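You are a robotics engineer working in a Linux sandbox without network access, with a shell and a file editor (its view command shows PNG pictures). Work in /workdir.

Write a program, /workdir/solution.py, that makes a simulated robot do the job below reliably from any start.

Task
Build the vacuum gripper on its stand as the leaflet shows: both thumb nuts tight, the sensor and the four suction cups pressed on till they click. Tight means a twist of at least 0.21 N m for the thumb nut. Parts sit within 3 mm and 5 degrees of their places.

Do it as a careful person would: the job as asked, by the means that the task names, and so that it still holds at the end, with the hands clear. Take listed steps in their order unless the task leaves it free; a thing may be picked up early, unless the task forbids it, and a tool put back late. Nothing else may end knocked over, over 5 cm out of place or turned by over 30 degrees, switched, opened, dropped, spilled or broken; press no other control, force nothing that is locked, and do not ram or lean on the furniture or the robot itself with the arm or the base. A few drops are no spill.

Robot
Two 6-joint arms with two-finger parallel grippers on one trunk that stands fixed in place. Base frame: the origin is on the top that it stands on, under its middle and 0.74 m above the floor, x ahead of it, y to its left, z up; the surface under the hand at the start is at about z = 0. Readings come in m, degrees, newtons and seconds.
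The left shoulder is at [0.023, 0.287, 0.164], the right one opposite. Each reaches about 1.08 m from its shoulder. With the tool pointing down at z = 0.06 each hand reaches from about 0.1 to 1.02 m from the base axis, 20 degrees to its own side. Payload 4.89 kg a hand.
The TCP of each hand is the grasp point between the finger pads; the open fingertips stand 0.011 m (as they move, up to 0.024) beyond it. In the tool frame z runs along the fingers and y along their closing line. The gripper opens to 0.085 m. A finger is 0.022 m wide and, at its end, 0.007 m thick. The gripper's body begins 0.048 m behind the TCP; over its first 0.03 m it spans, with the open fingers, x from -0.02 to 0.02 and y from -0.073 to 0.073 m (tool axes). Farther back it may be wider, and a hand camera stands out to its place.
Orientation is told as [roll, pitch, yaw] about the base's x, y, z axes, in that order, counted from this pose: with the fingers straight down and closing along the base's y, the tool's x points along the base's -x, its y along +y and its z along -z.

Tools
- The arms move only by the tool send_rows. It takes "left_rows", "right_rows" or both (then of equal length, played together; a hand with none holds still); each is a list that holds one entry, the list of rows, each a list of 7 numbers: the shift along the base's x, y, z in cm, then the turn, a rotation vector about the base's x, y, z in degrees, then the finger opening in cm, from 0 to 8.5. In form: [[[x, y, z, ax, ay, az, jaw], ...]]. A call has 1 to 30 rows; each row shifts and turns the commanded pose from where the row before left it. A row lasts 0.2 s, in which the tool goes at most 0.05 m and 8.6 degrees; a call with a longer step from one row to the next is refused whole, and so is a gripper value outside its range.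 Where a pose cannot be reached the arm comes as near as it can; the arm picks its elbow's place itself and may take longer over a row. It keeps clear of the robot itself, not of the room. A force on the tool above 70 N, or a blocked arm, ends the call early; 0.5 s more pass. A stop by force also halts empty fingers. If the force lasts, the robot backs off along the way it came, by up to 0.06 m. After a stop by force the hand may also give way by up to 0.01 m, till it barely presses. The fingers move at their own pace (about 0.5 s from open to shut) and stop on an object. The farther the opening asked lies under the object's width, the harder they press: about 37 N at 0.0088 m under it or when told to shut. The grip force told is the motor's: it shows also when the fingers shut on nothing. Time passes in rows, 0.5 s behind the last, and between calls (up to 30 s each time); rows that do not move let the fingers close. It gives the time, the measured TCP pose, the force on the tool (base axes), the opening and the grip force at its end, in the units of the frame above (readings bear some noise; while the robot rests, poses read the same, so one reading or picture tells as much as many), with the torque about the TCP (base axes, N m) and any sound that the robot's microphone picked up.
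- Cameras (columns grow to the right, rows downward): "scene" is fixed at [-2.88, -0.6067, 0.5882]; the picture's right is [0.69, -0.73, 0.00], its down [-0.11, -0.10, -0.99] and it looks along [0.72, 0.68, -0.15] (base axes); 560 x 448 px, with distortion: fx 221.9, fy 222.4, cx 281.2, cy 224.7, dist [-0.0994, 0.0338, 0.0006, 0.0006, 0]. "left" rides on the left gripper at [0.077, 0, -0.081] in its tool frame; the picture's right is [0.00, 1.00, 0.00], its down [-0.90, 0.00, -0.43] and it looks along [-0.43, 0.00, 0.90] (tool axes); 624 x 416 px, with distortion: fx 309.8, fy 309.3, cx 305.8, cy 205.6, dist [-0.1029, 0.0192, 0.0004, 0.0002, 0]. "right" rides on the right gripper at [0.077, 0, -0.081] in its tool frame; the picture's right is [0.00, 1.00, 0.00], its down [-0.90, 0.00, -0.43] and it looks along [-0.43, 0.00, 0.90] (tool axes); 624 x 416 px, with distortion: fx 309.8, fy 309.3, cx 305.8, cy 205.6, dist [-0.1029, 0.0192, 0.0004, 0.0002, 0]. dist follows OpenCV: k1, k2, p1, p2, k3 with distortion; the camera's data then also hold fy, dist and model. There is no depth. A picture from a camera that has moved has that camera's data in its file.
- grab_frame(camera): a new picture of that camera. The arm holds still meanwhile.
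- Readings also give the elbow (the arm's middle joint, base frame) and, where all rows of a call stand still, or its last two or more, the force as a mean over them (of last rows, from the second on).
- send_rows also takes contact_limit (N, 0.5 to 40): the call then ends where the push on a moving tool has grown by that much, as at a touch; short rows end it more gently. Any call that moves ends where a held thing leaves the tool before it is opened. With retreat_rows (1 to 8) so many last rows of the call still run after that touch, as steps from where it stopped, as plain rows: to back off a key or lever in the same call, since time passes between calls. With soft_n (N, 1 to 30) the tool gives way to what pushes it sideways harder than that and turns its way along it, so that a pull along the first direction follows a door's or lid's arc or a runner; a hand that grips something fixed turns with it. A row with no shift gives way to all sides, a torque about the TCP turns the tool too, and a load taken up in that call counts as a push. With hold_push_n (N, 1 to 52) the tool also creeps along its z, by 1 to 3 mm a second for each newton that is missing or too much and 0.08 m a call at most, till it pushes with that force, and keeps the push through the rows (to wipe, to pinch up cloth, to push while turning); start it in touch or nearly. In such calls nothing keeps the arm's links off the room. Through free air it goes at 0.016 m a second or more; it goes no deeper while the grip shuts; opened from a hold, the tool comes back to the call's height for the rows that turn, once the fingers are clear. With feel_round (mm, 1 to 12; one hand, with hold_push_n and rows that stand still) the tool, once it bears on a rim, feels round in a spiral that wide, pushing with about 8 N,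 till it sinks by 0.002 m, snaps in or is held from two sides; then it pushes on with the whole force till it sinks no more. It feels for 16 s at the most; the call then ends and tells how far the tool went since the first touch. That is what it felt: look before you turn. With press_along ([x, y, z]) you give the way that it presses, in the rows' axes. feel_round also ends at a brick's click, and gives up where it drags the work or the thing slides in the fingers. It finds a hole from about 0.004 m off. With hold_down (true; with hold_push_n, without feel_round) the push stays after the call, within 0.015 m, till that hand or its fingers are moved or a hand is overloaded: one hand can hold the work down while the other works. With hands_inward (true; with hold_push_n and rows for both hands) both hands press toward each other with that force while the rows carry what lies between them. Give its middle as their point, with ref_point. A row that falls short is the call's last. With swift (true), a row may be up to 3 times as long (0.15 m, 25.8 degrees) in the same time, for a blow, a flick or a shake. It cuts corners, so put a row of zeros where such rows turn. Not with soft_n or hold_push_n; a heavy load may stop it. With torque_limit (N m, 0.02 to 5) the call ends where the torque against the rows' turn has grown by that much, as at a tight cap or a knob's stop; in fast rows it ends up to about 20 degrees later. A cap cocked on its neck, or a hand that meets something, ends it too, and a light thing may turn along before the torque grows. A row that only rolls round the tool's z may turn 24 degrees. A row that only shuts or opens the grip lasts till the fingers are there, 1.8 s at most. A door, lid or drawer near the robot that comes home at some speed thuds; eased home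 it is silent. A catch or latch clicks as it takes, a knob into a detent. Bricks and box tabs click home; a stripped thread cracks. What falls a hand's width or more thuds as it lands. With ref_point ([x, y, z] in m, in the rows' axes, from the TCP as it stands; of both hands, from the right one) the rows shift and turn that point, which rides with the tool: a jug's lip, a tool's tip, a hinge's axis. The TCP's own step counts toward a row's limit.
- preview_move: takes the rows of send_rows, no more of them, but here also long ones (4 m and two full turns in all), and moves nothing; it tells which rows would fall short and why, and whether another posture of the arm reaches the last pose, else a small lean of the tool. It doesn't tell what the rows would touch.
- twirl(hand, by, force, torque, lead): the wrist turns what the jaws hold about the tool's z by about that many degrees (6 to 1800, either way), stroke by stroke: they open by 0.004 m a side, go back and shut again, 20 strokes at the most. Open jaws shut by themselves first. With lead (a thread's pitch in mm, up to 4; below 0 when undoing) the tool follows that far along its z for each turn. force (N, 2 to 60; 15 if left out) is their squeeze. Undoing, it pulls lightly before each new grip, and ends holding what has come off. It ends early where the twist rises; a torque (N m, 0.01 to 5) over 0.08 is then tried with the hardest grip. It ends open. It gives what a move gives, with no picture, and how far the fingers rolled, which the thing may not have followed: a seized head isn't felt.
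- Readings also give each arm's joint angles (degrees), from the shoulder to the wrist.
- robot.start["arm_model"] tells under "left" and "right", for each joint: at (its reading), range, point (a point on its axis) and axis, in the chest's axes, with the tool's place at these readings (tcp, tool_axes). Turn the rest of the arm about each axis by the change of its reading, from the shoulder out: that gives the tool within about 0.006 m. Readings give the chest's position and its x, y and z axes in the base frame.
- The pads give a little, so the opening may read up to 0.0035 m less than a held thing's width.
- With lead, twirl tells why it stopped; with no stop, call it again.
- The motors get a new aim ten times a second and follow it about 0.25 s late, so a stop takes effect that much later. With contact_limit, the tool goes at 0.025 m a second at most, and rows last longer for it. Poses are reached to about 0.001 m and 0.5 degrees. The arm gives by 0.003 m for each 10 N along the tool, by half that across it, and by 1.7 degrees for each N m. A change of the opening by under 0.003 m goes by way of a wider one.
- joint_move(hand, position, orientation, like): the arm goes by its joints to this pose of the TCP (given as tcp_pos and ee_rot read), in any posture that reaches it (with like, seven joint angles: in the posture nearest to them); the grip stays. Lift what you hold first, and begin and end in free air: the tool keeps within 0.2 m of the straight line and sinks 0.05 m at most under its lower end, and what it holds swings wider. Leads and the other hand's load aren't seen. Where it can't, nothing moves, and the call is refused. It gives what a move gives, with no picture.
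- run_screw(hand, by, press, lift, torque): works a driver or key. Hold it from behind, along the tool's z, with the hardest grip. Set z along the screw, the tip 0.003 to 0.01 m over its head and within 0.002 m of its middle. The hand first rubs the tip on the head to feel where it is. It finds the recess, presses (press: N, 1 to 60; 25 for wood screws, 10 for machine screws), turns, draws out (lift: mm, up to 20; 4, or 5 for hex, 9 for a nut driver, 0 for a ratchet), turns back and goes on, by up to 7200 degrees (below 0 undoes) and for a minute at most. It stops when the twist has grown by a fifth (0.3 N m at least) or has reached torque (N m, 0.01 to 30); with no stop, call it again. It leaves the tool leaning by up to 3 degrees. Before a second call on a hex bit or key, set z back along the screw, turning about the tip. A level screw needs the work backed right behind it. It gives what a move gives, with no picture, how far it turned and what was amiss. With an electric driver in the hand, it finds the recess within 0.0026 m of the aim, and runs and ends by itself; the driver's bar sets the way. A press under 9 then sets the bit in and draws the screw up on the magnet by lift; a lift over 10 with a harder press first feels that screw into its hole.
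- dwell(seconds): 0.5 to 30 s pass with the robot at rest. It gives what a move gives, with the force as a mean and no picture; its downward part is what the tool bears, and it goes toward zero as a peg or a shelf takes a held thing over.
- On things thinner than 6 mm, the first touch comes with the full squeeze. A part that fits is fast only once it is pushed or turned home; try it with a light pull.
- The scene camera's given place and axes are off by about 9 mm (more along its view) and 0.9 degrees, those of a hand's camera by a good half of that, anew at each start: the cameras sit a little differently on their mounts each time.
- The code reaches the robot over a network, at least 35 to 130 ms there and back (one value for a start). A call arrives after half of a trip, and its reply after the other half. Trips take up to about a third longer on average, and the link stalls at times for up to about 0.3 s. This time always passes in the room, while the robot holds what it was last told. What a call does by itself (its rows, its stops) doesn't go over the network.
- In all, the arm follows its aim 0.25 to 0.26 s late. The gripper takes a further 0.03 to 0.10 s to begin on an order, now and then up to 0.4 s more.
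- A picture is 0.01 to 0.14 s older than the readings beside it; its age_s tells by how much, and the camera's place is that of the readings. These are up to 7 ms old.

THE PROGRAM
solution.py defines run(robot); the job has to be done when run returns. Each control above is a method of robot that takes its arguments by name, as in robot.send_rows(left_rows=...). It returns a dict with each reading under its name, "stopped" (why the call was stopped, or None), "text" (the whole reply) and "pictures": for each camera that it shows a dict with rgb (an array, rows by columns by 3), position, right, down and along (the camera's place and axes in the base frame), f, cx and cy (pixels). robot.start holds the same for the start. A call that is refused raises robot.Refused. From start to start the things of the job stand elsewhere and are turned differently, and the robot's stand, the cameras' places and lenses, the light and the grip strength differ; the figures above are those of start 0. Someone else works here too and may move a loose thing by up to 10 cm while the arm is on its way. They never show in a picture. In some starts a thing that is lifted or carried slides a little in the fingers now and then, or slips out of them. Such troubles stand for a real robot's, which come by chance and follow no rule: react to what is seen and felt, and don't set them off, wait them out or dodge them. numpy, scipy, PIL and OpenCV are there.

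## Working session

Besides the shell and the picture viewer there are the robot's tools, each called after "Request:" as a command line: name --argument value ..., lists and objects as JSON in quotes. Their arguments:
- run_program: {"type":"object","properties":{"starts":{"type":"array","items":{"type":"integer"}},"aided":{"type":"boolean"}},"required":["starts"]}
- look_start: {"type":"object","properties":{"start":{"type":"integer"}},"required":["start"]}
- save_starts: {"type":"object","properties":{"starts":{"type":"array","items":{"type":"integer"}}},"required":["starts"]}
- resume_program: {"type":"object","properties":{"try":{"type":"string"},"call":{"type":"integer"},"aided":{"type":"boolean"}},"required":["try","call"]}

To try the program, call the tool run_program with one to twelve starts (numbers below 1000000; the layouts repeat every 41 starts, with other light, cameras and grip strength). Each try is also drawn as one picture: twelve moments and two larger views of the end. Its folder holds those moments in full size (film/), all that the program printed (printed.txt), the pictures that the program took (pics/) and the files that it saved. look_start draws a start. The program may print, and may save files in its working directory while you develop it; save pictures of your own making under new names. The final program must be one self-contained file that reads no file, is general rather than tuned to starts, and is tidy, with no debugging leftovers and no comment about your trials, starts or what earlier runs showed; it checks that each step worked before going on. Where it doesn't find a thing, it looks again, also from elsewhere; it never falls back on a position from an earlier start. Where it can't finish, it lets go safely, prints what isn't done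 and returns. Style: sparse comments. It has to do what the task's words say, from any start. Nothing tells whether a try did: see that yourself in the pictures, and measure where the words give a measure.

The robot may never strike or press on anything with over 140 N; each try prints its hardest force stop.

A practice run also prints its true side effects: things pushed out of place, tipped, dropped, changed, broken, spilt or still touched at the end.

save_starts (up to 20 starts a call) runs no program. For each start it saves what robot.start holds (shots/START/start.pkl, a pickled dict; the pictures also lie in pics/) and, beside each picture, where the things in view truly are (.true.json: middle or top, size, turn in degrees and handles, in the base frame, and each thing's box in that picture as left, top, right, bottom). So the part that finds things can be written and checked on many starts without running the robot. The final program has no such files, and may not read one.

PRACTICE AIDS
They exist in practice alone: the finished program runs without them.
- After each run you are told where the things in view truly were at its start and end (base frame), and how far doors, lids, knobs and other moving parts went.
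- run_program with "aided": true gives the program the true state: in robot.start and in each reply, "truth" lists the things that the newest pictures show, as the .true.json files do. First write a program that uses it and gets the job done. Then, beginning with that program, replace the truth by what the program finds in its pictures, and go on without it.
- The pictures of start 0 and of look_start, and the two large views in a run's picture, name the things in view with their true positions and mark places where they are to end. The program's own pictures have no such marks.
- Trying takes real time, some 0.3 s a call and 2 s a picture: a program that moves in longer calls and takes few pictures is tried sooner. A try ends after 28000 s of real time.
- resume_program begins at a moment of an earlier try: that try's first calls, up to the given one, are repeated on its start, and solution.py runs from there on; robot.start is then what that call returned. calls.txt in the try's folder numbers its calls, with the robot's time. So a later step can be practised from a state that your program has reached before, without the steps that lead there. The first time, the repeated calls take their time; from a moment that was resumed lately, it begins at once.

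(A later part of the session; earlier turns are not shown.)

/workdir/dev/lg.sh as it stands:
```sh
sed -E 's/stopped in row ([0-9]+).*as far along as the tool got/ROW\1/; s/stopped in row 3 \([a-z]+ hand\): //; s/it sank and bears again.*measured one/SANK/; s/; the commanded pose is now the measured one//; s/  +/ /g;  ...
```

```bash
cd /workdir; cat src/d_job.py | sed -n 1,340p
```

```text
# ---------------------------------------------------------------- finding things

LOOKOUT_HEIGHT = 0.42
LOOKOUTS = [("left", 0.42, 0.42), ("left", 0.28, 0.14), ("left", 0.46, 0.1),
            ("right", 0.46, -0.16), ("right", 0.26, -0.16), ("right", 0.42, -0.5)]
MORE_LOOKOUTS = [("right", 0.25, -0.68), ("right", 0.17, -0.12), ("right", 0.5, -0.35), ("right", 0.3, 0.05),
                 ("left", 0.17, 0.12), ("left", 0.3, -0.15), ("left", 0.25, 0.68), ("left", 0.5, 0.25)]
REAR_LOOKOUTS = [("right", 0.2, -0.68, 0.85), ("right", 0.25, -0.14, 0.85),
                 ("left", 0.25, 0.14, 0.85), ("left", 0.2, 0.68, 0.85)]
# Each shot is a turn from the easiest yaw, a lean, a distance and a place across the picture.
CALIBRATION_SHOTS = [(-85, 10, 0.24, 0), (0, 20, 0.27, 0.5), (0, 0, 0.2, 0), (0, 20, 0.27, -0.5),
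                     (85, 10, 0.24, 0), (45, 25, 0.34, 0), (0, 42, 0.27, 0), (-45, 38, 0.3, 0.3),
                     (45, 42, 0.26, -0.3), (0, 35, 0.34, 0.4), (-20, 50, 0.3, -0.4)]
FRAME_SHOTS = [(-50, 15, 0.26, 0), (50, 15, 0.26, 0)]
SEARCH_SHOTS = [(-70, -12, 0.25, 0), (0, 19, 0.25, 0), (0, 45, 0.28, 0), (70, -12, 0.25, 0)]


class Surveyor(Cell):
    """Keeps the list of the things on the table."""

    def __init__(self, robot):
        super().__init__(robot)
        self.bare = np.zeros(GRID.shape[:2], bool)
        self.bench = self.stand = self.frame = None
        self.cameras = {hand: self.tool(hand).inverse() @ camera_of(robot.start["pictures"][hand]) for hand in HANDS}

    def loose(self, kind=None):
        return [t for t in self.things if t.loose and kind in (None, t.kind)]

    def on_table(self, point, margin=0.0):
        x, y = (point[:2] - self.bench.p[:2]) @ self.bench.R[:2, :2]
        return min(TABLE_BEFORE + x, TABLE_BEHIND - x, TABLE_BESIDE - abs(y)) > margin

    def nearest_hands(self, point):
        return sorted(HANDS, key=lambda hand: apart(self.tool(hand).p, point))

    def sightings(self, view):
        """The small things in a picture, without look-alikes on the leaflet, the stand or the frame."""
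        cover = self.furniture + [b for t in self.things if t.kind == "frame" or not t.loose or t.pose.p[2] > 0.001
                                  for b in blocks_of(t.kind, t.pose)]
        return [seen for seen in find_small(view) if in_sight(seen.pose.p + 0.012 * UP, view.camera().p, cover)]

    def evidence(self, view, kind, without=None):
        others = [t for t in self.things if t is not without]
        return view.evidence(kind, self.clutter(without),
                             [b for b in self.furniture if b[-1] > 0.02]
                             + [b for t in others if t.kind == kind for b in blocks_of(kind, t.pose)])

    def note(self, view):
        """Brings the list of loose things up to date."""
        self.bare |= view.from_above(["table"], 0.0)[0] > 0.5
        height = view.camera().p[2]
        for thing in self.loose():
            spot = circle(*middle_of(thing.kind, thing.pose), 0.008, 12)[0]
            if height < 0.35 and thing.pose.upright and view.sample(["table"], spot)[0].mean() > 0.9:
                self.things.remove(thing)
        for seen in self.sightings(view):
            known = [t for t in self.loose(seen.kind) if apart(middle_of(t.kind, t.pose), seen.pose.p) < 0.035]
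            if not known and seen.kind in SHAPES and self.on_table(seen.pose.p):
                self.things.append(Thing(seen.kind, seen.pose, seen.score - height))
            elif known and seen.score - height > known[0].score:
                known[0].pose, known[0].score = seen.pose, seen.score - height

    def look_by(self, hand, poses, margin):
        """A picture from the first of the poses that the hand can take, if any."""
        for pose in poses:
            for stance in self.stances([hand], [(pose, None)], self.blocks(), margin=margin):
                if self.go(stance, jaw=OPEN):
                    self.follow(hand, [], rest=1)
                    return [self.look(hand)]
        return []

    def look_from(self, hand, x, y, lean=0.4):
        place = np.array([x, y, LOOKOUT_HEIGHT])
        place[0] -= max(0.2 - block_distance(place, self.walls), 0)
        yaws = np.radians([0, 30, -30, 60, -60, 90, -90])
        return self.look_by(hand, [Pose(place, tool_rotation(yaw, lean)) for yaw in yaws], 0.03)

    def look_round(self, spots):
        return [view for spot in spots for view in self.look_from(*spot)]

    def views_of(self, hand, point, shots, screens=(TABLE,)):
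        """Up to six pictures of a point that the screens do not hide."""
        arm, camera, views = self.arms[hand], self.cameras[hand], []
        easy = np.arctan2(*(point - arm.base)[1::-1]) - 0.3 * arm.mirror[1]
        for yaw, lean, distance, across in shots:
            turns = [tool_rotation(easy + np.radians(yaw) + extra, np.radians(lean))
                     for extra in (0, 0.4, -0.4, 0.8, -0.8)]
            poses = [Pose(point - R @ camera(distance * np.array([across, -0.12, 1])), R) for R in turns]
            if len(views) < 6:
                views += self.look_by(hand, [pose for pose in poses if in_sight(point, pose(camera.p), screens)], 0.015)
        return views

    def survey(self):
        for hand in HANDS:
            self.shift(hand, max(LOOKOUT_HEIGHT - self.tool(hand).p[2], 0), jaw=OPEN)
        views = self.look_round(LOOKOUTS)
        if find_stand(views).score < 0.7:
            views += self.look_round(MORE_LOOKOUTS)
        stand = find_stand(views)
        if stand.score < 0.7:
            raise Trouble("the stand is not in sight")
        self.bench = find_bench(views, stand.pose)
        self.walls = [wall(self.bench, TABLE_BEHIND)]
        for spots in (REAR_LOOKOUTS, MORE_LOOKOUTS):
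            if find_leaflet(views, self.bench).score < 0.68 or spots is REAR_LOOKOUTS and self.bench.yaw:
                views += self.look_round(spots)
        if find_leaflet(views, self.bench).score < 0.5:
            raise Trouble("the leaflet is not in sight")
        self.furniture = find_furniture(views, self.bench)
        self.stand = Thing("stand", stand.pose, loose=False)
        self.things = [self.stand]
        nearest = min(views, key=lambda view: apart(view.camera().p, stand.pose.p))
        self.stand.pose = locate(nearest, "stand", stand.pose, 0.018, np.radians(np.arange(0, 180, 5)))[0]
        for hand in HANDS[::-1]:
            self.calibrate_camera(hand)
        self.furniture = find_furniture(views, self.bench)
        for view in views:
            self.furniture += [b for s in self.sightings(view) if s.kind == "rest" for b in blocks_of("rest", s.pose)]
        frame = find_frame(views)
        if frame.score > 0.5:
            self.things.append(Thing("frame", frame.pose))
        for view in views:
            self.note(view)

    def calibrate_camera(self, hand):
        views = self.views_of(hand, self.stand.pose.p + DISC_TOP * UP, CALIBRATION_SHOTS)
        self.mounts[hand][:] = 0
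        fits = [(view, *locate(view, "stand", self.stand.pose, 0.022, np.radians([-4, 0, 4]))) for view in views]
        fits = [fit for fit in fits if fit[2] > 0.3]
        if len(fits) < 3:
            raise Trouble("too few clear views of the stand")
        pose, support = calibrate([fit[0] for fit in fits], [fit[1] for fit in fits], "stand")
        LOG("calibrated", hand, len(fits), pose.p, np.degrees(pose.yaw), support, self.mounts[hand])
        if support < 0.6:
            raise Trouble("the views of the stand disagree")
        if self.stand.score:
            pose = pose.stepped(pose.step_to(self.stand.pose) / 2)
        self.stand.pose, self.stand.score = pose, support

    def levels_near(self, point):
        """The heights at which a part may have come to lie."""
        tops = {"stand": (PLATE_TOP, DISC_TOP), "frame": (BAR_TOP, CUP_SEAT + 0.001)}
        return [0.0] + [t.pose.p[2] + top for t in self.things for top in tops.get(t.kind, ())
                        if block_distance(np.r_[point[:2], t.pose.p[2] + top], blocks_of(t.kind, t.pose)) < 0.05]

    def examine(self, kind, point, former=None):
        """Looks at a place from several sides; gives the views, and the part's pose if it lies there."""
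        views, screens = [], self.clutter(former)
        while not in_sight(point, point + 0.2 * UP, screens):
            point = point + 0.005 * UP
        for hand in self.nearest_hands(point):
            if len(views) < 3:
                views += self.views_of(hand, point, SEARCH_SHOTS, screens)
        if former in self.things:
            self.things.remove(former)
        if not views:
            return views, None
        evidence = [self.evidence(view, kind) for view in views]
        pose = find_fallen(views, evidence, kind, point, self.levels_near(point))
        found = self.on_table(middle_of(kind, pose)) and stands_out(views, evidence, kind, pose)
        LOG("examine", kind, point, len(views), middle_of(kind, pose), round(np.degrees(pose.tilt)), round(np.degrees(np.arctan2(*pose.R[1::-1, 2]))), round(np.degrees(pose.yaw)), round(silhouette_score(views, evidence, kind, pose), 2), found)
        if kind == "nut":
            near = middle_of(kind, pose) if found else point
            lying, support = find_flat_nut(views, near, self.levels_near(near), screens)
            LOG("   flat", middle_of(kind, lying), round(np.degrees(lying.tilt)), round(support, 2))
            if support > 0.58:
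                return views, lying
        return views, pose if found else None

    def search(self, kind, former=None):
        """Looks for a part that is not on the list: where it last was, all over the table, then on the stand."""
        places = [middle_of(kind, former.pose)] if former else []
        queue, spots = list(places), LOOKOUTS[::-1] + MORE_LOOKOUTS + REAR_LOOKOUTS
        on_stand = [self.stand.pose([x, 0, DISC_TOP]) for x in (0, -0.09, 0.09)]
        while queue or on_stand:
            if spots and not queue:
                views = self.look_from(*spots.pop(0))
            else:
                views, pose = self.examine(kind, (queue or on_stand).pop(0), former)
                if pose:
                    self.things.append(Thing(kind, pose, 2.0))
                if pose or sum(t.kind == kind for t in self.things) >= SHAPES[kind].count:
                    return
            for view in views:
                for point in find_patches(view, self.evidence(view, kind), kind, self.on_table):
                    if len(places) < 12 and all(apart(point, place) > 0.035 for place in places):
                        places.append(point)
                        queue.append(point)


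# ---------------------------------------------------------------- picking up and putting down

YAWS = np.radians(np.arange(-180, 180, 15))
LEANS = np.radians([0, 20, -20, 33, -29, 45, -37, -45, 54, 62])
LIFTS = (0.0, 0.03, 0.06, HOVER)


class Handler(Surveyor):
    """Moves loose parts."""

    def __init__(self, robot):
        super().__init__(robot)
        self.first_sight = None  # the held part's picture and pose when it was gripped
        self.used_spots = []

    def grasps(self, thing, hands, blocks, leans=(0.0,), ending=0, rough=False):
        """Stances for gripping a part so that it can be set down upright (ending 0), on its side (1) or anyhow (2).

        Rough grasps may be off the part's middle, askew or very near the robot's own links."""
        kind, pose = thing.kind, thing.pose
        yaws = YAWS[::12] if kind == "frame" else YAWS[::6] if way_up(pose) == 1 and not rough else YAWS
        offsets = SHAPES[kind].radius * np.array([-0.4, 0, 0.4] if rough else [0])
        tools = [grasp_of(kind, pose, *choice) for choice in product(yaws, leans, offsets)]
        options = [(tool, Thing(kind, tool.inverse() @ pose)) for tool in tools]
        options = [(tool, load) for tool, load in options
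                   if any(way_up(rest) <= ending for rest in rests(kind, load.pose))]
        return self.stances(hands, options, blocks, LIFTS, slack=SLACK * rough)

    def useful_grasps(self, thing, hands, blocks):
        """Grasps that bring a part a step nearer to its place."""
        if way_up(thing.pose):
            return self.grasps(thing, HANDS, blocks, LEANS, way_up(thing.pose) - 1)
        return self.grasps(thing, hands, blocks)

    def any_grasps(self, thing):
        blocks = self.blocks(thing)
        if way_up(thing.pose):
            stances = self.useful_grasps(thing, HANDS, blocks) or self.grasps(thing, HANDS, blocks, LEANS, 2)
        else:
            stances = self.grasps(thing, HANDS, blocks, LEANS[:6]) or self.grasps(thing, HANDS, blocks, LEANS[6:])
        return stances or self.grasps(thing, HANDS, blocks, LEANS, 2, rough=True)

    def placings(self, hands, load, seat, *without, slack=0.0):
        """The stances in which a hand with this load sets it on a seat."""
        middle = Pose(middle_of(load.kind, seat))
        tool = middle.inverse() @ seat @ load.pose.inverse()
        yaws = YAWS[::12] if load.kind == "frame" else YAWS
        options = [(middle @ flat(0, 0, yaw) @ tool, load) for yaw in yaws]
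        return self.stances(hands, options, self.blocks(*without), LIFTS, slack=slack)

    def measure(self, hand, thing, spread):
        """Looks at a loose part from above; gives how far it lies from where it was thought to be."""
        view = self.look(hand)
        kind, before = thing.kind, thing.pose
        self.note(view)
        if thing.pose.upright:
            turns = np.radians([-6, -3, 0, 3, 6]) if kind == "frame" and spread > 0.01 else (0.0,)
            pose, support = locate(view, kind, thing.pose, spread, turns)
            good = support > max(0.5, locate(view, kind, overturned(kind, pose), 0.006)[1] if kind == "nut" else 0)
        else:
            pose, support = before, silhouette_score([view], [self.evidence(view, kind, thing)], kind, before)
            good = support > -0.4
        LOG("measure", kind, before.p, pose.p, round(support, 2), good)
        if not good or thing not in self.things:
            self.lost = thing
            raise Trouble(f"the {kind} does not lie as it did")
        thing.pose, thing.score = pose, 2.0
        return apart(before.p, pose.p)

    def hover(self, thing, plan):
        """Brings a hand over a part by the best stance that plan gives; gives that hand and its future load."""
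        for _ in range(6):
            stances = plan(thing)
            if not stances:
                raise Trouble(f"the {thing.kind} cannot be reached")
            _, hand, pose, load, park = stances[0]
            if not self.go(stances[0], HOVER, OPEN if thing.kind == "frame" else opening_for(load.kind, load.pose)):
                continue
            self.misses.append((hand, pose))
            self.measure(hand, thing, 0.014)
            option = thing.pose @ load.pose.inverse(), load
            stances = self.stances([hand], [option], self.blocks(thing), LIFTS, slack=SLACK)
            if stances and stances[0].park is park and self.gets_down(stances[0]):
                return hand, load
        raise Trouble(f"no room for the fingers round the {thing.kind}")

    def grip(self, thing, plan):
        hand, load = self.hover(thing, plan)
        kind, grip, opening = thing.kind, load.pose.inverse(), opening_for(load.kind, load.pose)
        self.reach(hand, (thing.pose @ grip).backed(0.055), jaw=opening, rest=2)
        if self.measure(hand, thing, 0.005) > 0.004:
            raise Trouble(f"the {kind} has moved")
        goal = thing.pose @ grip
        self.lost = thing  # until it is safe in the hand
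        self.reach(hand, goal.backed(0.04))
        self.reach(hand, goal, 0.005, rest=1, contact_limit=6)
        self.set_jaws(hand, 0)
        LOG("picked", kind, hand, self.width(hand), span(kind, load.pose), 180 - round(np.degrees(goal.tilt)))
        least, most = (-0.004, 0.004) if thing.pose.upright else (-0.013, 0.01)
        if not least < self.width(hand) - span(kind, load.pose) < most:
            self.set_jaws(hand, opening)
            raise Trouble(f"the fingers did not close on the {kind}")
        held = self.tool(hand).inverse() @ thing.pose
        held.p[1] = load.pose.p[1]
        self.things.remove(thing)
        self.lost, self.loads[hand] = None, Thing(kind, held)
        self.bare |= block_distance(np.dstack([GRID, 0 * self.bare]), blocks_of(kind, thing.pose)) < 0.02
        self.misses.clear()
        self.first_sight = self.look_at_load(hand), held
        return hand

    def pick(self, thing, plan):
        hand = self.grip(thing, plan)
        start = self.tool(hand)
        if thing.pose.p[2] > DISC_TOP:
            self.reach(hand, start.backed(0.015), 0.002, contact_limit=20)
        self.reach(hand, start.backed(HOVER), 0.02)
        return hand

    def look_at_load(self, hand):
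        """A view in the tool's axes."""
        view = self.look(hand, at_load=True)
        view.given = self.cameras[hand]
        return view

    def check_grip(self, hand):
        """Allows for a part that has slid down in the fingers."""
        load, (view, held) = self.loads[hand], self.first_sight
        slide, agreement = find_slide(view, self.look_at_load(hand), load.kind, held)
        LOG("grip", load.kind, round(1e3 * slide, 1), round(agreement, 2))
        if not agreement > 0.28 or load.kind == "nut" and slide > 0.009:
            raise Trouble(f"the {load.kind} has shifted in the fingers")
        load.pose = held @ Pose(-slide * UP)

    def let_go(self, hand, pose, loose):
        load, self.loads[hand] = self.loads[hand], None
        thing = Thing(load.kind, pose, loose=loose)
        self.things.append(thing)
        self.set_jaws(hand, opening_for(load.kind, load.pose))
        self.withdraw(hand)
        return thing

    def withdraw(self, hand):
        start = self.tool(hand)
        self.follow(hand, [start.backed(d) for d in (0.005, 0.012, 0.022, 0.035, 0.05, 0.07, 0.095, HOVER)])

    def shadow(self, height=0.0):
        """The part of the table that the mounted frame covers."""
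        return blocks_of("frame", self.stand.pose.raised(height))
```

```bash
cd /workdir; cat src/d_job.py | sed -n 341,700p
```

```text
    def free_spots(self, kind, near):
        """Poses on the bare table with room for the fingers, the nearest first."""
        large = kind == "frame"
        balls = balls_of(kind)
        places = GRID[::8, ::8].reshape(-1, 2)
        places = [place for place in places if place[0] > 0.17 and self.on_table(place, 0.15)]
        yaws = YAWS[:12:2] if large else [0]
        spots = [flat(*place, yaw) for place, yaw in product(places, yaws)
                 if min(apart(place, arm.base) for arm in self.arms.values()) > 0.29]
        points = np.array([spot(balls[:, :3]) for spot in spots])
        room = block_distance(points, self.clutter() + ([] if large else self.shadow())) - balls[:, 3]
        bare = mean_over(self.bare.astype(np.float32), kernel(lambda x, y: np.hypot(x, y) < 0.04, 0.04))
        bare = map_coordinates(bare, np.moveaxis((points[..., :2] - GRID[0, 0]) / CELL, -1, 0), order=0)
        free = (room.min(1) > (0.02 if large else 0.043)) & (bare.min(1) > 0.95)
        return sorted(compress(spots, free), key=lambda spot: (
            apart(spot.p, near) + 0.1 * sum(apart(spot.p, used) < 0.05 for used in self.used_spots)))[:150 * len(yaws)]

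    def resting_stances(self, hand, takers):
        """Stances that set the held part on a free spot, as upright as may be and best ready for a taker."""
        load = self.loads[hand]
        kind = load.kind
        blocks = self.blocks() + ([] if kind == "frame" else self.shadow(DISC_TOP))
        ways = [rest for rest in rests(kind, load.pose, -0.002) if kind != "frame" or rest.upright]
        choices = [takers, HANDS] if len(takers) == 1 else [takers]
        for rest, hands, spot in product(ways, choices, self.free_spots(kind, self.tool(hand).p)):
            twists = [0.0] if rest.upright else [-0.25, 0.25]
            for stance in self.placings([hand], load, spot @ rest)[:1 if rest.upright else 6]:
                own = spot.inverse() @ stance.pose @ load.pose
                if not hands or all(self.useful_grasps(Thing(kind, spot @ flat(0, 0, twist) @ own), hands, blocks)
                                    for twist in twists):
                    yield spot.p, stance
                    break

    def put_down(self, hand, takers=HANDS):
        load = self.loads[hand]
        for spot, stance in self.resting_stances(hand, takers):
            self.used_spots.append(spot)
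            if self.go(stance, HOVER):
                self.note(self.look(hand))
                if any(apart(other.p, spot) < CELL for other in self.free_spots(load.kind, spot)):
                    break
        else:
            raise Trouble(f"no free spot for the {load.kind}")
        self.reach(hand, stance.pose.raised(0.04))
        self.shift(hand, -0.046, 0.002, contact_limit=4)
        LOG("put", load.kind, round(np.degrees((stance.pose @ load.pose).tilt)), 180 - round(np.degrees(stance.pose.tilt)), spot, round(1e3 * (self.tool(hand).p[2] - stance.pose.p[2]), 1), self.state["stopped"])
        thing = self.let_go(hand, stance.pose @ load.pose, loose=True)
        if not thing.pose.upright:
            self.search(load.kind, thing)

    def pushes(self, thing):
        """Stances from which the shut fingers can push a part toward free ground, each with its stroke."""
        middle, points = middle_of(thing.kind, thing.pose), points_of(thing.kind, thing.pose)
        blocks, balls, tight = self.blocks(thing), gripper_balls(0), dict(margin=0.001, jaw=0, slack=SLACK)
        tools = [Pose((points[:, 2].min() + z) * UP, tool_rotation(yaw, lean)).backed(0.018)
                 for z, yaw, lean in product((0.015, 0.023), YAWS[::2], LEANS)]
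        centres = np.array([tool(balls[:, :3]) for tool in tools])
        ways = [np.linspace(0, length, 5)[:, None] * turn(yaw)[:, 0] for yaw in YAWS for length in (0.06, 0.025)]
        ways.sort(key=lambda way: self.random.normal(0, 0.01) - block_distance(middle + way[-1], blocks[1:]))
        for way in ways:
            room = block_distance(middle + way, blocks[1:])
            if room.min() < min(room[0], SHAPES[thing.kind].radius) - 0.003:
                continue
            ahead = way[-1] / np.linalg.norm(way[-1])
            behind = middle * [1, 1, 0] - ahead * (((middle - points) @ ahead).max() + 0.0145)
            free = np.all([(block_distance(centres + behind + shift, blocks[1:]) - balls[:, 3]).min(1) > 0.001
                           for shift in way], 0)
            options = [(tool.shifted(behind), None) for tool in compress(tools, free)]
            for stance in self.stances(HANDS, options, self.blocks(), LIFTS, **tight):
                if self.stances([stance.hand], [(stance.pose.shifted(way[-1]), None)], blocks, **tight):
                    yield stance, way[-1]

    def push_out(self, thing):
        """Pushes a part out of a corner in which it cannot be gripped."""
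        for stance, stroke in islice(self.pushes(thing), 12):
            LOG("push", thing.kind, middle_of(thing.kind, thing.pose), stroke, 180 - round(np.degrees(stance.pose.tilt)))
            self.misses.append((stance.hand, stance.pose))
            if not (self.go(stance, HOVER, 0) and self.gets_down(stance)):
                continue
            self.lost = thing
            self.reach(stance.hand, stance.pose.backed(0.04))
            self.reach(stance.hand, stance.pose, 0.005, contact_limit=6)
            self.line(stance.hand, stance.pose.shifted(stroke), 0.003, contact_limit=6)
            thing.pose = thing.pose.shifted(0.8 * (self.tool(stance.hand).p - stance.pose.p))
            self.reach(stance.hand, stance.pose, 0.01)
            self.withdraw(stance.hand)
            self.lost = None
            return self.search(thing.kind, thing)
        self.lost = thing
        raise Trouble(f"the {thing.kind} cannot be reached")

    def make_room(self):
        """Moves the parts away that lie on the stand or where the frame will cover them."""
        shadow = self.shadow() + blocks_of("stand", self.stand.pose)
        for _ in range(6):
            middles = {t: middle_of(t.kind, t.pose) for t in self.loose() if t.kind != "frame"}
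            inside = [t for t, (x, y, z) in middles.items() if (self.frame is None or z > DISC_TOP)
                      and block_distance(np.array([x, y, 0.01]), shadow) < SHAPES[t.kind].radius + 0.022]
            thing = next((t for t in inside if self.any_grasps(t)), None)
            if thing is None:
                return
            self.put_down(self.pick(thing, self.any_grasps))

    def fetch(self, kind, seat):
        """Gets a part into a hand that can set it on the seat."""
        def plan(thing):
            return self.grasps(thing, takers, self.blocks(thing))

        for _ in range(5):
            if not self.loose(kind):
                self.search(kind)
            self.make_room()
            parts = self.loose(kind)
            if not parts:
                raise Trouble(f"no loose {kind} is in sight")
            load = Thing(kind, grasp_of(kind, flat(0, 0)).inverse())
            placings = self.placings(HANDS, load, seat, *parts) or self.placings(HANDS, load, seat, *parts, slack=SLACK)
            takers = sorted({stance.hand for stance in placings})
            if not takers:
                raise Trouble(f"the place of the {kind} is out of reach")
            ready = [(stance.cost, part) for part in parts if part.pose.upright for stance in plan(part)]
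            if ready:
                return self.pick(min(ready, key=first)[1], plan)
            self.random.shuffle(parts)
            neighbours = [t for t in self.loose() if t.kind != kind
                          and block_distance(points_of(t.kind, t.pose), blocks_of(kind, parts[0].pose)).min() < 0.04]
            part = next((part for part in parts + neighbours if self.any_grasps(part)), None)
            if part is None:
                self.push_out(parts[0])
                continue
            hand = self.pick(part, self.any_grasps)
            load = self.loads[hand]
            if load.kind == "frame" and abs(load.pose.inverse().p[0]) < 0.025 and self.placings([hand], load, seat):
                return hand
            self.put_down(hand, takers)
        raise Trouble(f"the {kind} cannot be gripped as it is needed")


# ---------------------------------------------------------------- the job

NUT_TORQUE, NUT_LEAD, NUT_TRAVEL = 0.3, 1.25, 0.0072
PRESS, PULL, TRIES = 18, 13, 10


class Job(Handler):
    def bring(self, kind, seat, entry):
        """Holds a part just over its entry, or where it has fallen in. Gives the hand and its pose when seated."""
        for part in self.loose(kind):
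            if kind != "frame" and part.pose.upright and np.linalg.norm((part.pose.p - seat.p) * [3, 3, 1]) < 0.015:
                hand = self.grip(part, lambda part: self.grasps(part, HANDS, self.blocks(part)))
                return hand, self.tool(hand).raised(seat.p[2] - part.pose.p[2])
        hand = self.fetch(kind, seat)
        load = self.loads[hand]
        for _ in PARKS:
            stances = self.placings([hand], load, seat) or self.placings([hand], load, seat, slack=SLACK)
            if stances and self.go(stances[0], 0.09) and self.gets_down(stances[0]):
                break
        else:
            raise Trouble(f"no way to set the {kind} in its place")
        seated = stances[0].pose @ load.pose
        self.reach(hand, stances[0].pose.raised(entry + 0.025), rest=1)
        self.check_grip(hand)
        goal = seated @ load.pose.inverse()
        self.settle(hand, goal.raised(entry + 0.004))
        return hand, goal

    def over(self, hand, goal):
        LOG("  over", (goal.step_to(self.tool(hand)) * [1e3, 1e3, 1e3, 57, 57, 57]).round(1), self.state[hand + "_wrist_force"], self.state["stopped"], self.sounds[-1:])
        return self.tool(hand).p[2] - goal.p[2]

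    def lower(self, hand, goal, force):
        """Goes down until the push has grown by the force; gives how high over the goal it ends."""
        self.shift(hand, goal.p[2] - 0.003 - 0.0003 * force - self.tool(hand).p[2], 0.001, contact_limit=force)
        return self.over(hand, goal)

    def feel(self, hand, goal, force):
        """Feels round for the hole and pushes the part into it."""
        self.follow(hand, [], rest=3, hold_push_n=force, feel_round=4, press_along=[0, 0, -1])
        return self.over(hand, goal)

    def mount_frame(self):
        seat = self.stand.pose.raised(DISC_TOP)
        hand, goal = self.bring("frame", seat, STUD_TOP - DISC_TOP)
        for twist in (0, 0.025, -0.025):
            if twist:
                self.shift(hand, goal.p[2] + 0.029 - self.tool(hand).p[2], 0.004)
                self.settle(hand, goal.stepped(np.array([0, 0, 0.028, 0, 0, twist])))
            if self.lower(hand, goal, 8) < 0.007 or self.feel(hand, goal, 15) < 0.007:
                break
        else:
            raise Trouble("the frame did not go over the studs")
        self.frame = self.let_go(hand, seat, loose=False)

    def twirl(self, hand, goal, sign):
        """Turns a nut on (sign 1) or off (sign -1); tells whether it came tight."""
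        for _ in range(4):
            stopped = self.call("twirl", hand=hand, by=1440 * sign, force=15, lead=NUT_LEAD * sign,
                                **({"torque": NUT_TORQUE} if sign > 0 else {}))
            LOG("twirl", stopped, self.state["fingers rolled"], self.width(hand))
            if stopped or not -0.003 < self.over(hand, goal) < 0.011:
                break
        return "torque" in (stopped or "")

    def screw_nut(self, x):
        seat = (self.stand.pose @ flat(x, 0)).raised(DISC_TOP + BAR_TOP)
        hand, goal = self.bring("nut", seat, STUD_TOP - DISC_TOP - BAR_TOP)
        self.lower(hand, goal, 4)
        if not 0.004 < self.feel(hand, goal, 10) < 0.012:
            raise Trouble("the nut did not meet the stud")
        goal = self.tool(hand).raised(-NUT_TRAVEL)
        if not self.twirl(hand, goal, 1) or self.over(hand, goal) > 0.002:
            self.twirl(hand, goal, -1)
            self.set_jaws(hand, 0)
            raise Trouble("the nut did not come tight on the frame")
        self.let_go(hand, seat, loose=False)

    def measure_frame(self):
        views = []
        for hand in self.nearest_hands(self.frame.pose.p):
            views = views or self.views_of(hand, self.frame.pose.p + BAR_TOP * UP, FRAME_SHOTS)
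        if not views:
            raise Trouble("no free view of the frame")
        pose, support = refine(views, "frame", self.frame.pose, FLAT, (4, 2, 1.5))
        LOG("frame", self.frame.pose.step_to(pose), support)
        if support < 0.45:
            raise Trouble("the frame does not lie on the stand as it should")
        self.frame.pose, self.frame.score = pose, support

    def clicked(self):
        heard = " ".join(self.sounds)
        return heard.rfind("snap") > heard.rfind("pop")

    def press_on(self, kind, seat, entry):
        hand, goal = self.bring(kind, seat, entry)
        self.sounds.clear()
        if self.lower(hand, goal, 5) > 0.004 and not self.clicked():
            self.feel(hand, goal, 10)
        if not self.clicked():
            self.lower(hand, goal, PRESS)
        if not self.clicked():
            if not self.shift(hand, 0.012, 0.0006, contact_limit=PULL):
                raise Trouble(f"the {kind} did not click home")
            self.lower(hand, goal, 10)
        self.let_go(hand, seat, loose=False)

    def press_sensor(self):
        if not self.frame.score:
            self.measure_frame()
        self.press_on("sensor", self.frame.pose.raised(BAR_TOP), SOCKET_TOP - BAR_TOP)

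    def press_cup(self, number):
        """The barb nearest to an arm's base comes last, since its cup may stand in the shoulder's way."""
        seats = sorted((self.frame.pose @ flat(x, y, z=CUP_SEAT) for x, y in BARBS),
                       key=lambda seat: -min(apart(seat.p, arm.base) for arm in self.arms.values()))
        self.press_on("cup", seats[number], BARB_TOP - CUP_SEAT)

    def check_result(self):
        doubtful = [t for t in self.things if not t.loose and t.kind in SHAPES]
        for hand, yaw in product(self.nearest_hands(self.frame.pose.p), (0, 60, -60)):
            for view in self.views_of(hand, self.frame.pose.p + BARB_TOP * UP, [(yaw, 15, 0.3, 0)]):
                fits = [(t, *locate(view, t.kind, t.pose, 0.005)) for t in doubtful]
                LOG("final", [(t.kind, round(1e3 * apart(pose.p, t.pose.p), 1), round(support, 2)) for t, pose, support in fits])
                doubtful = [t for t, pose, support in fits if support < 0.5 or apart(pose.p, t.pose.p) > 0.003]
            if not doubtful:
                return
        raise Trouble(f"the {doubtful[0].kind} is not seen in its place")

    def recover(self):
        """Lifts the hands from whatever they were at."""
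        for hand in HANDS:
            with suppress(Trouble):
                self.follow(hand, [], rest=2)
            with suppress(Trouble):
                tool, load = self.tool(hand), self.loads[hand]
                lift = max(0.16 - tool.p[2], 0)
                if not load:
                    self.set_jaws(hand, min(max(self.width(hand) + 0.012, self.jaws[hand]), OPEN))
                    self.line(hand, tool.backed(lift), 0.005, contact_limit=25)
                elif self.shift(hand, lift, 0.005, contact_limit=25) and self.loads[hand]:
                    self.lost = self.let_go(hand, tool @ load.pose, loose=True)

    def regroup(self):
        """Empties the hands and finds what has been lost."""
        for hand in HANDS:
            if self.loads[hand]:
                self.put_down(hand)
        if self.lost:
            self.search(self.lost.kind, self.lost)
            self.lost = None

    def attempt(self, step, *arguments):
        self.dead_ends.clear()
        for tries_left in range(TRIES)[::-1]:
            try:
                self.regroup()
                return step(*arguments)
            except Trouble as trouble:
                LOG("TROUBLE", trouble)
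                self.recover()
                if not tries_left:
                    raise
                print(f"Trying again: {trouble}.")

    def steps(self):
        return ([("finding the stand and the parts", self.survey), ("the frame", self.mount_frame)]
                + [(f"thumb nut {i}", self.screw_nut, x) for i, x in enumerate((-STUD_X, STUD_X), 1)]
                + [("the sensor", self.press_sensor)]
                + [(f"suction cup {i + 1}", self.press_cup, i) for i in range(len(BARBS))]
                + [("the last look", self.check_result)])

    def stand_back(self):
        for hand in HANDS:
            with suppress(Trouble):
                if self.loads[hand]:
                    self.put_down(hand, takers=())
            with suppress(Trouble):
                if self.loads[hand]:
                    self.shift(hand, -self.tool(hand).p[2], 0.004, contact_limit=4)
                    self.let_go(hand, self.tool(hand) @ self.loads[hand].pose, loose=True)
        self.recover()


def run(robot):
    job = Job(robot)
    steps = job.steps()
    try:
        while steps:
            CHECKPOINT(job, steps)
            job.attempt(*steps[0][1:])
            steps.pop(0)
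        print("The vacuum gripper is built.")
    except Trouble as trouble:
        print(f"Stopped: {trouble}. Not done: {', '.join(step[0] for step in steps)}.")
    job.stand_back()
```

```bash
cd /workdir; ls runs/038_start71 runs/038_start71/film; W=170 sh dev/lg.sh runs/038_start71/log.txt | head -90
```

```text
runs/038_start71:
calls.txt
cp000.pkl
cp075.pkl
cp124.pkl
cp165.pkl
cp168.pkl
cp175.pkl
cp182.pkl
cp189.pkl
cp196.pkl
cp203.pkl
cp210.pkl
cp217.pkl
cp224.pkl
cp231.pkl
cp237.pkl
film
film.png
log.txt
pics
printed.txt
solution.py
v006.pkl
v009.pkl
v012.pkl
v016.pkl
v019.pkl
v022.pkl
v025.pkl
v028.pkl
v032.pkl
v035.pkl
v039.pkl
v042.pkl
v045.pkl
v048.pkl
v051.pkl
v054.pkl
v059.pkl
v063.pkl
v066.pkl
v069.pkl
v072.pkl
v075.pkl
v080.pkl
v083.pkl
v087.pkl
v090.pkl
v098.pkl
v101.pkl
v105.pkl
v115.pkl
v126.pkl
v129.pkl
v133.pkl
v136.pkl
v142.pkl
v145.pkl
v149.pkl
v154.pkl

runs/038_start71/film:
00_0s.png
01_23s.png
02_39s.png
03_62s.png
04_89s.png
05_112s.png
06_155s.png
07_190s.png
08_245s.png
09_309s.png
10_495s.png
11_579s.png
[0] STEP finding the stand and the parts 0.0 []
[75] STEP the frame 128.8 [('f', 30, -52), ('c', 18, -1), ('c', 41, 10), ('s', 22, 15), ('c', 5, -19), ('n', 4, 8), ('c', 36, -11)]
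[86] picked frame right 0.0339 0.034 45
[92] put frame 0 45 [0.352 -0.406 0. ] -0.1 ROW23
[104] picked frame left 0.0338 0.034 0
[107] miss [-163. -28.4 0.6 0.1 0.3 -22.6] [0.0484 -0.8438 0.3719] [-87.7, -12.2, 0.0, 97.3, 85.2, 89.7, -0.3] [61.7, 61.4, 0.0, 25.5, 87.1, 89.7, -42.9] [-0.5, -0.2, 0.3
[115] grip frame 0.0 0.85
[122] over [-0.4 -1.2 0.2 -0.2 -0.1 -0.2] [0.3, 0.2, -4.0] ROW30 ['']
[124] STEP thumb nut 1 248.5 [('c', 18, -1), ('c', 41, 10), ('s', 22, 15), ('c', 5, -19), ('n', 4, 8), ('c', 36, -11)]
[132] picked nut left 0.03 0.029 33
[138] put nut 0 33 [0.192 0.074 0. ] 0.1 ROW23
[148] picked nut left 0.029 0.03 0
[154] grip nut 0.0 0.69
[159] over [-0.1 -0. 7.3 0.1 -0.1 0. ] [-1.5, 0.0, -0.2] ROW6 ['']
[160] over [-0.2 0.2 7.1 -0.6 -0.5 -0.4] [0.6, -0.8, 0.2] SANK ['']
[161] twirl None 1030.0 0.0442
[161] over [0.2 0.2 4.6 0.5 -0.3 -129.9] [0.5, -0.1, 1.1] None ['']
[162] twirl None 1080.0 0.0442
[162] over [0.5 0.4 1.2 -0.3 -1.2 -130. ] [-0.3, 0.1, 0.2] None ['']
[163] twirl the twist at the wrist rose to the torque asked for 424.0 0.045
[163] over [0.6 0.9 0.5 0.2 1.6 146.6] [-1.1, 0.5, 0.6] the twist at the wrist rose to the torque asked for ['']
[165] STEP thumb nut 2 497.9 [('c', 17, -2), ('c', 41, 10), ('s', 22, 15), ('c', 5, -19), ('c', 36, -11)]
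[168] ! None stopped in row 19 (right hand): the arm was blocked (upper arm on something outside)
[168] miss [47.1 140. 16.7 0.8 10. 47.7] [0.42 -0.5 0.42] [-45.0, -13.0, 0.0, 93.8, 77.3, 106.4, -55.2] [-55.0, -12.0, 0.0, 97.4, 85.4, 90.1, 0.0] [0.5, -0.4, -0.9] ["rig
[168] TROUBLE the right hand was stopped (stopped in row 19 (right hand): the arm was blocked (upper arm on something outside))
[175] ! None stopped in row 2 (right hand): the arm was blocked (upper arm on something outside)
[175] miss [45.7 136.6 16.2 0.7 9.8 46.2] [0.42 -0.5 0.42] [-44.4, -13.2, 0.0, 93.9, 77.4, 106.5, -56.2] [-55.0, -12.0, 0.0, 97.4, 85.4, 90.1, 0.0] [0.0, 0.1, -0.4] ["rig
[175] TROUBLE the right hand was stopped (stopped in row 2 (right hand): the arm was blocked (upper arm on something outside))
[182] ! None stopped in row 2 (right hand): the arm was blocked (upper arm on something outside)
[182] miss [44.8 134. 15.4 0.7 9.8 44.8] [0.42 -0.5 0.42] [-43.9, -13.4, 0.0, 94.1, 77.6, 106.6, -57.1] [-55.0, -12.0, 0.0, 97.4, 85.4, 90.1, 0.0] [-0.6, 0.6, -0.1] ["rig
[182] TROUBLE the right hand was stopped (stopped in row 2 (right hand): the arm was blocked (upper arm on something outside))
[189] ! None stopped in row 2 (right hand): the arm was blocked (upper arm on something outside)
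[189] miss [44.8 132. 15.5 0.7 9.6 43.7] [0.42 -0.5 0.42] [-43.6, -13.6, 0.0, 94.2, 77.6, 106.8, -57.9] [-55.0, -12.0, 0.0, 97.4, 85.4, 90.0, 0.0] [0.6, 0.6, -0.3] ["righ
[189] TROUBLE the right hand was stopped (stopped in row 2 (right hand): the arm was blocked (upper arm on something outside))
[196] ! None stopped in row 2 (right hand): the arm was blocked (upper arm on something outside)
[196] miss [44.5 130. 15. 0.6 9.4 42.9] [0.42 -0.5 0.42] [-43.4, -13.7, 0.0, 94.3, 77.6, 106.9, -58.4] [-55.0, -12.0, 0.0, 97.4, 85.4, 90.0, 0.0] [-0.6, -0.4, 0.2] ["righ
[196] TROUBLE the right hand was stopped (stopped in row 2 (right hand): the arm was blocked (upper arm on something outside))
[203] ! None stopped in row 2 (right hand): the arm was blocked (upper arm on something outside)
[203] miss [44.7 128.1 15.9 0.7 9.4 42.4] [0.42 -0.5 0.42] [-43.1, -13.9, 0.0, 94.6, 77.7, 107.0, -58.7] [-55.1, -12.0, 0.0, 97.4, 85.4, 90.0, 0.0] [0.2, 0.3, -0.3] ["rig
[203] TROUBLE the right hand was stopped (stopped in row 2 (right hand): the arm was blocked (upper arm on something outside))
[210] ! None stopped in row 2 (right hand): the arm was blocked (upper arm on something outside)
[210] miss [44.1 125.6 15.5 0.7 9.4 41.6] [0.42 -0.5 0.42] [-42.7, -14.1, 0.0, 94.7, 77.9, 107.1, -59.1] [-55.1, -12.0, 0.0, 97.4, 85.4, 90.0, 0.0] [-0.5, 1.0, 1.6] ["rig
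[210] TROUBLE the right hand was stopped (stopped in row 2 (right hand): the arm was blocked (upper arm on something outside))
[217] ! None stopped in row 2 (right hand): the arm was blocked (upper arm on something outside)
[217] miss [43.8 123.6 15.2 0.7 9.4 40.8] [0.42 -0.5 0.42] [-42.3, -14.3, 0.0, 94.9, 77.9, 107.2, -59.6] [-55.1, -12.0, 0.0, 97.4, 85.4, 90.0, 0.0] [-0.1, -0.3, 0.0] ["ri
[217] TROUBLE the right hand was stopped (stopped in row 2 (right hand): the arm was blocked (upper arm on something outside))
[224] ! None stopped in row 2 (right hand): the arm was blocked (upper arm on something outside)
[224] miss [43.8 122.6 15.6 0.7 9.3 40.3] [0.42 -0.5 0.42] [-42.2, -14.4, 0.0, 95.0, 78.1, 107.2, -60.0] [-55.0, -12.0, 0.0, 97.4, 85.4, 90.0, 0.0] [-0.7, -0.1, 0.6] ["ri
[224] TROUBLE the right hand was stopped (stopped in row 2 (right hand): the arm was blocked (upper arm on something outside))
[231] ! None stopped in row 2 (right hand): the arm was blocked (upper arm on something outside)
[231] miss [43.3 122.8 16.2 0.6 9.1 39.9] [0.42 -0.5 0.42] [-42.1, -14.3, 0.0, 95.1, 78.2, 107.3, -60.3] [-55.0, -12.0, 0.0, 97.4, 85.4, 90.0, 0.0] [0.1, 0.1, 0.4] ["righ
[231] TROUBLE the right hand was stopped (stopped in row 2 (right hand): the arm was blocked (upper arm on something outside))
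```

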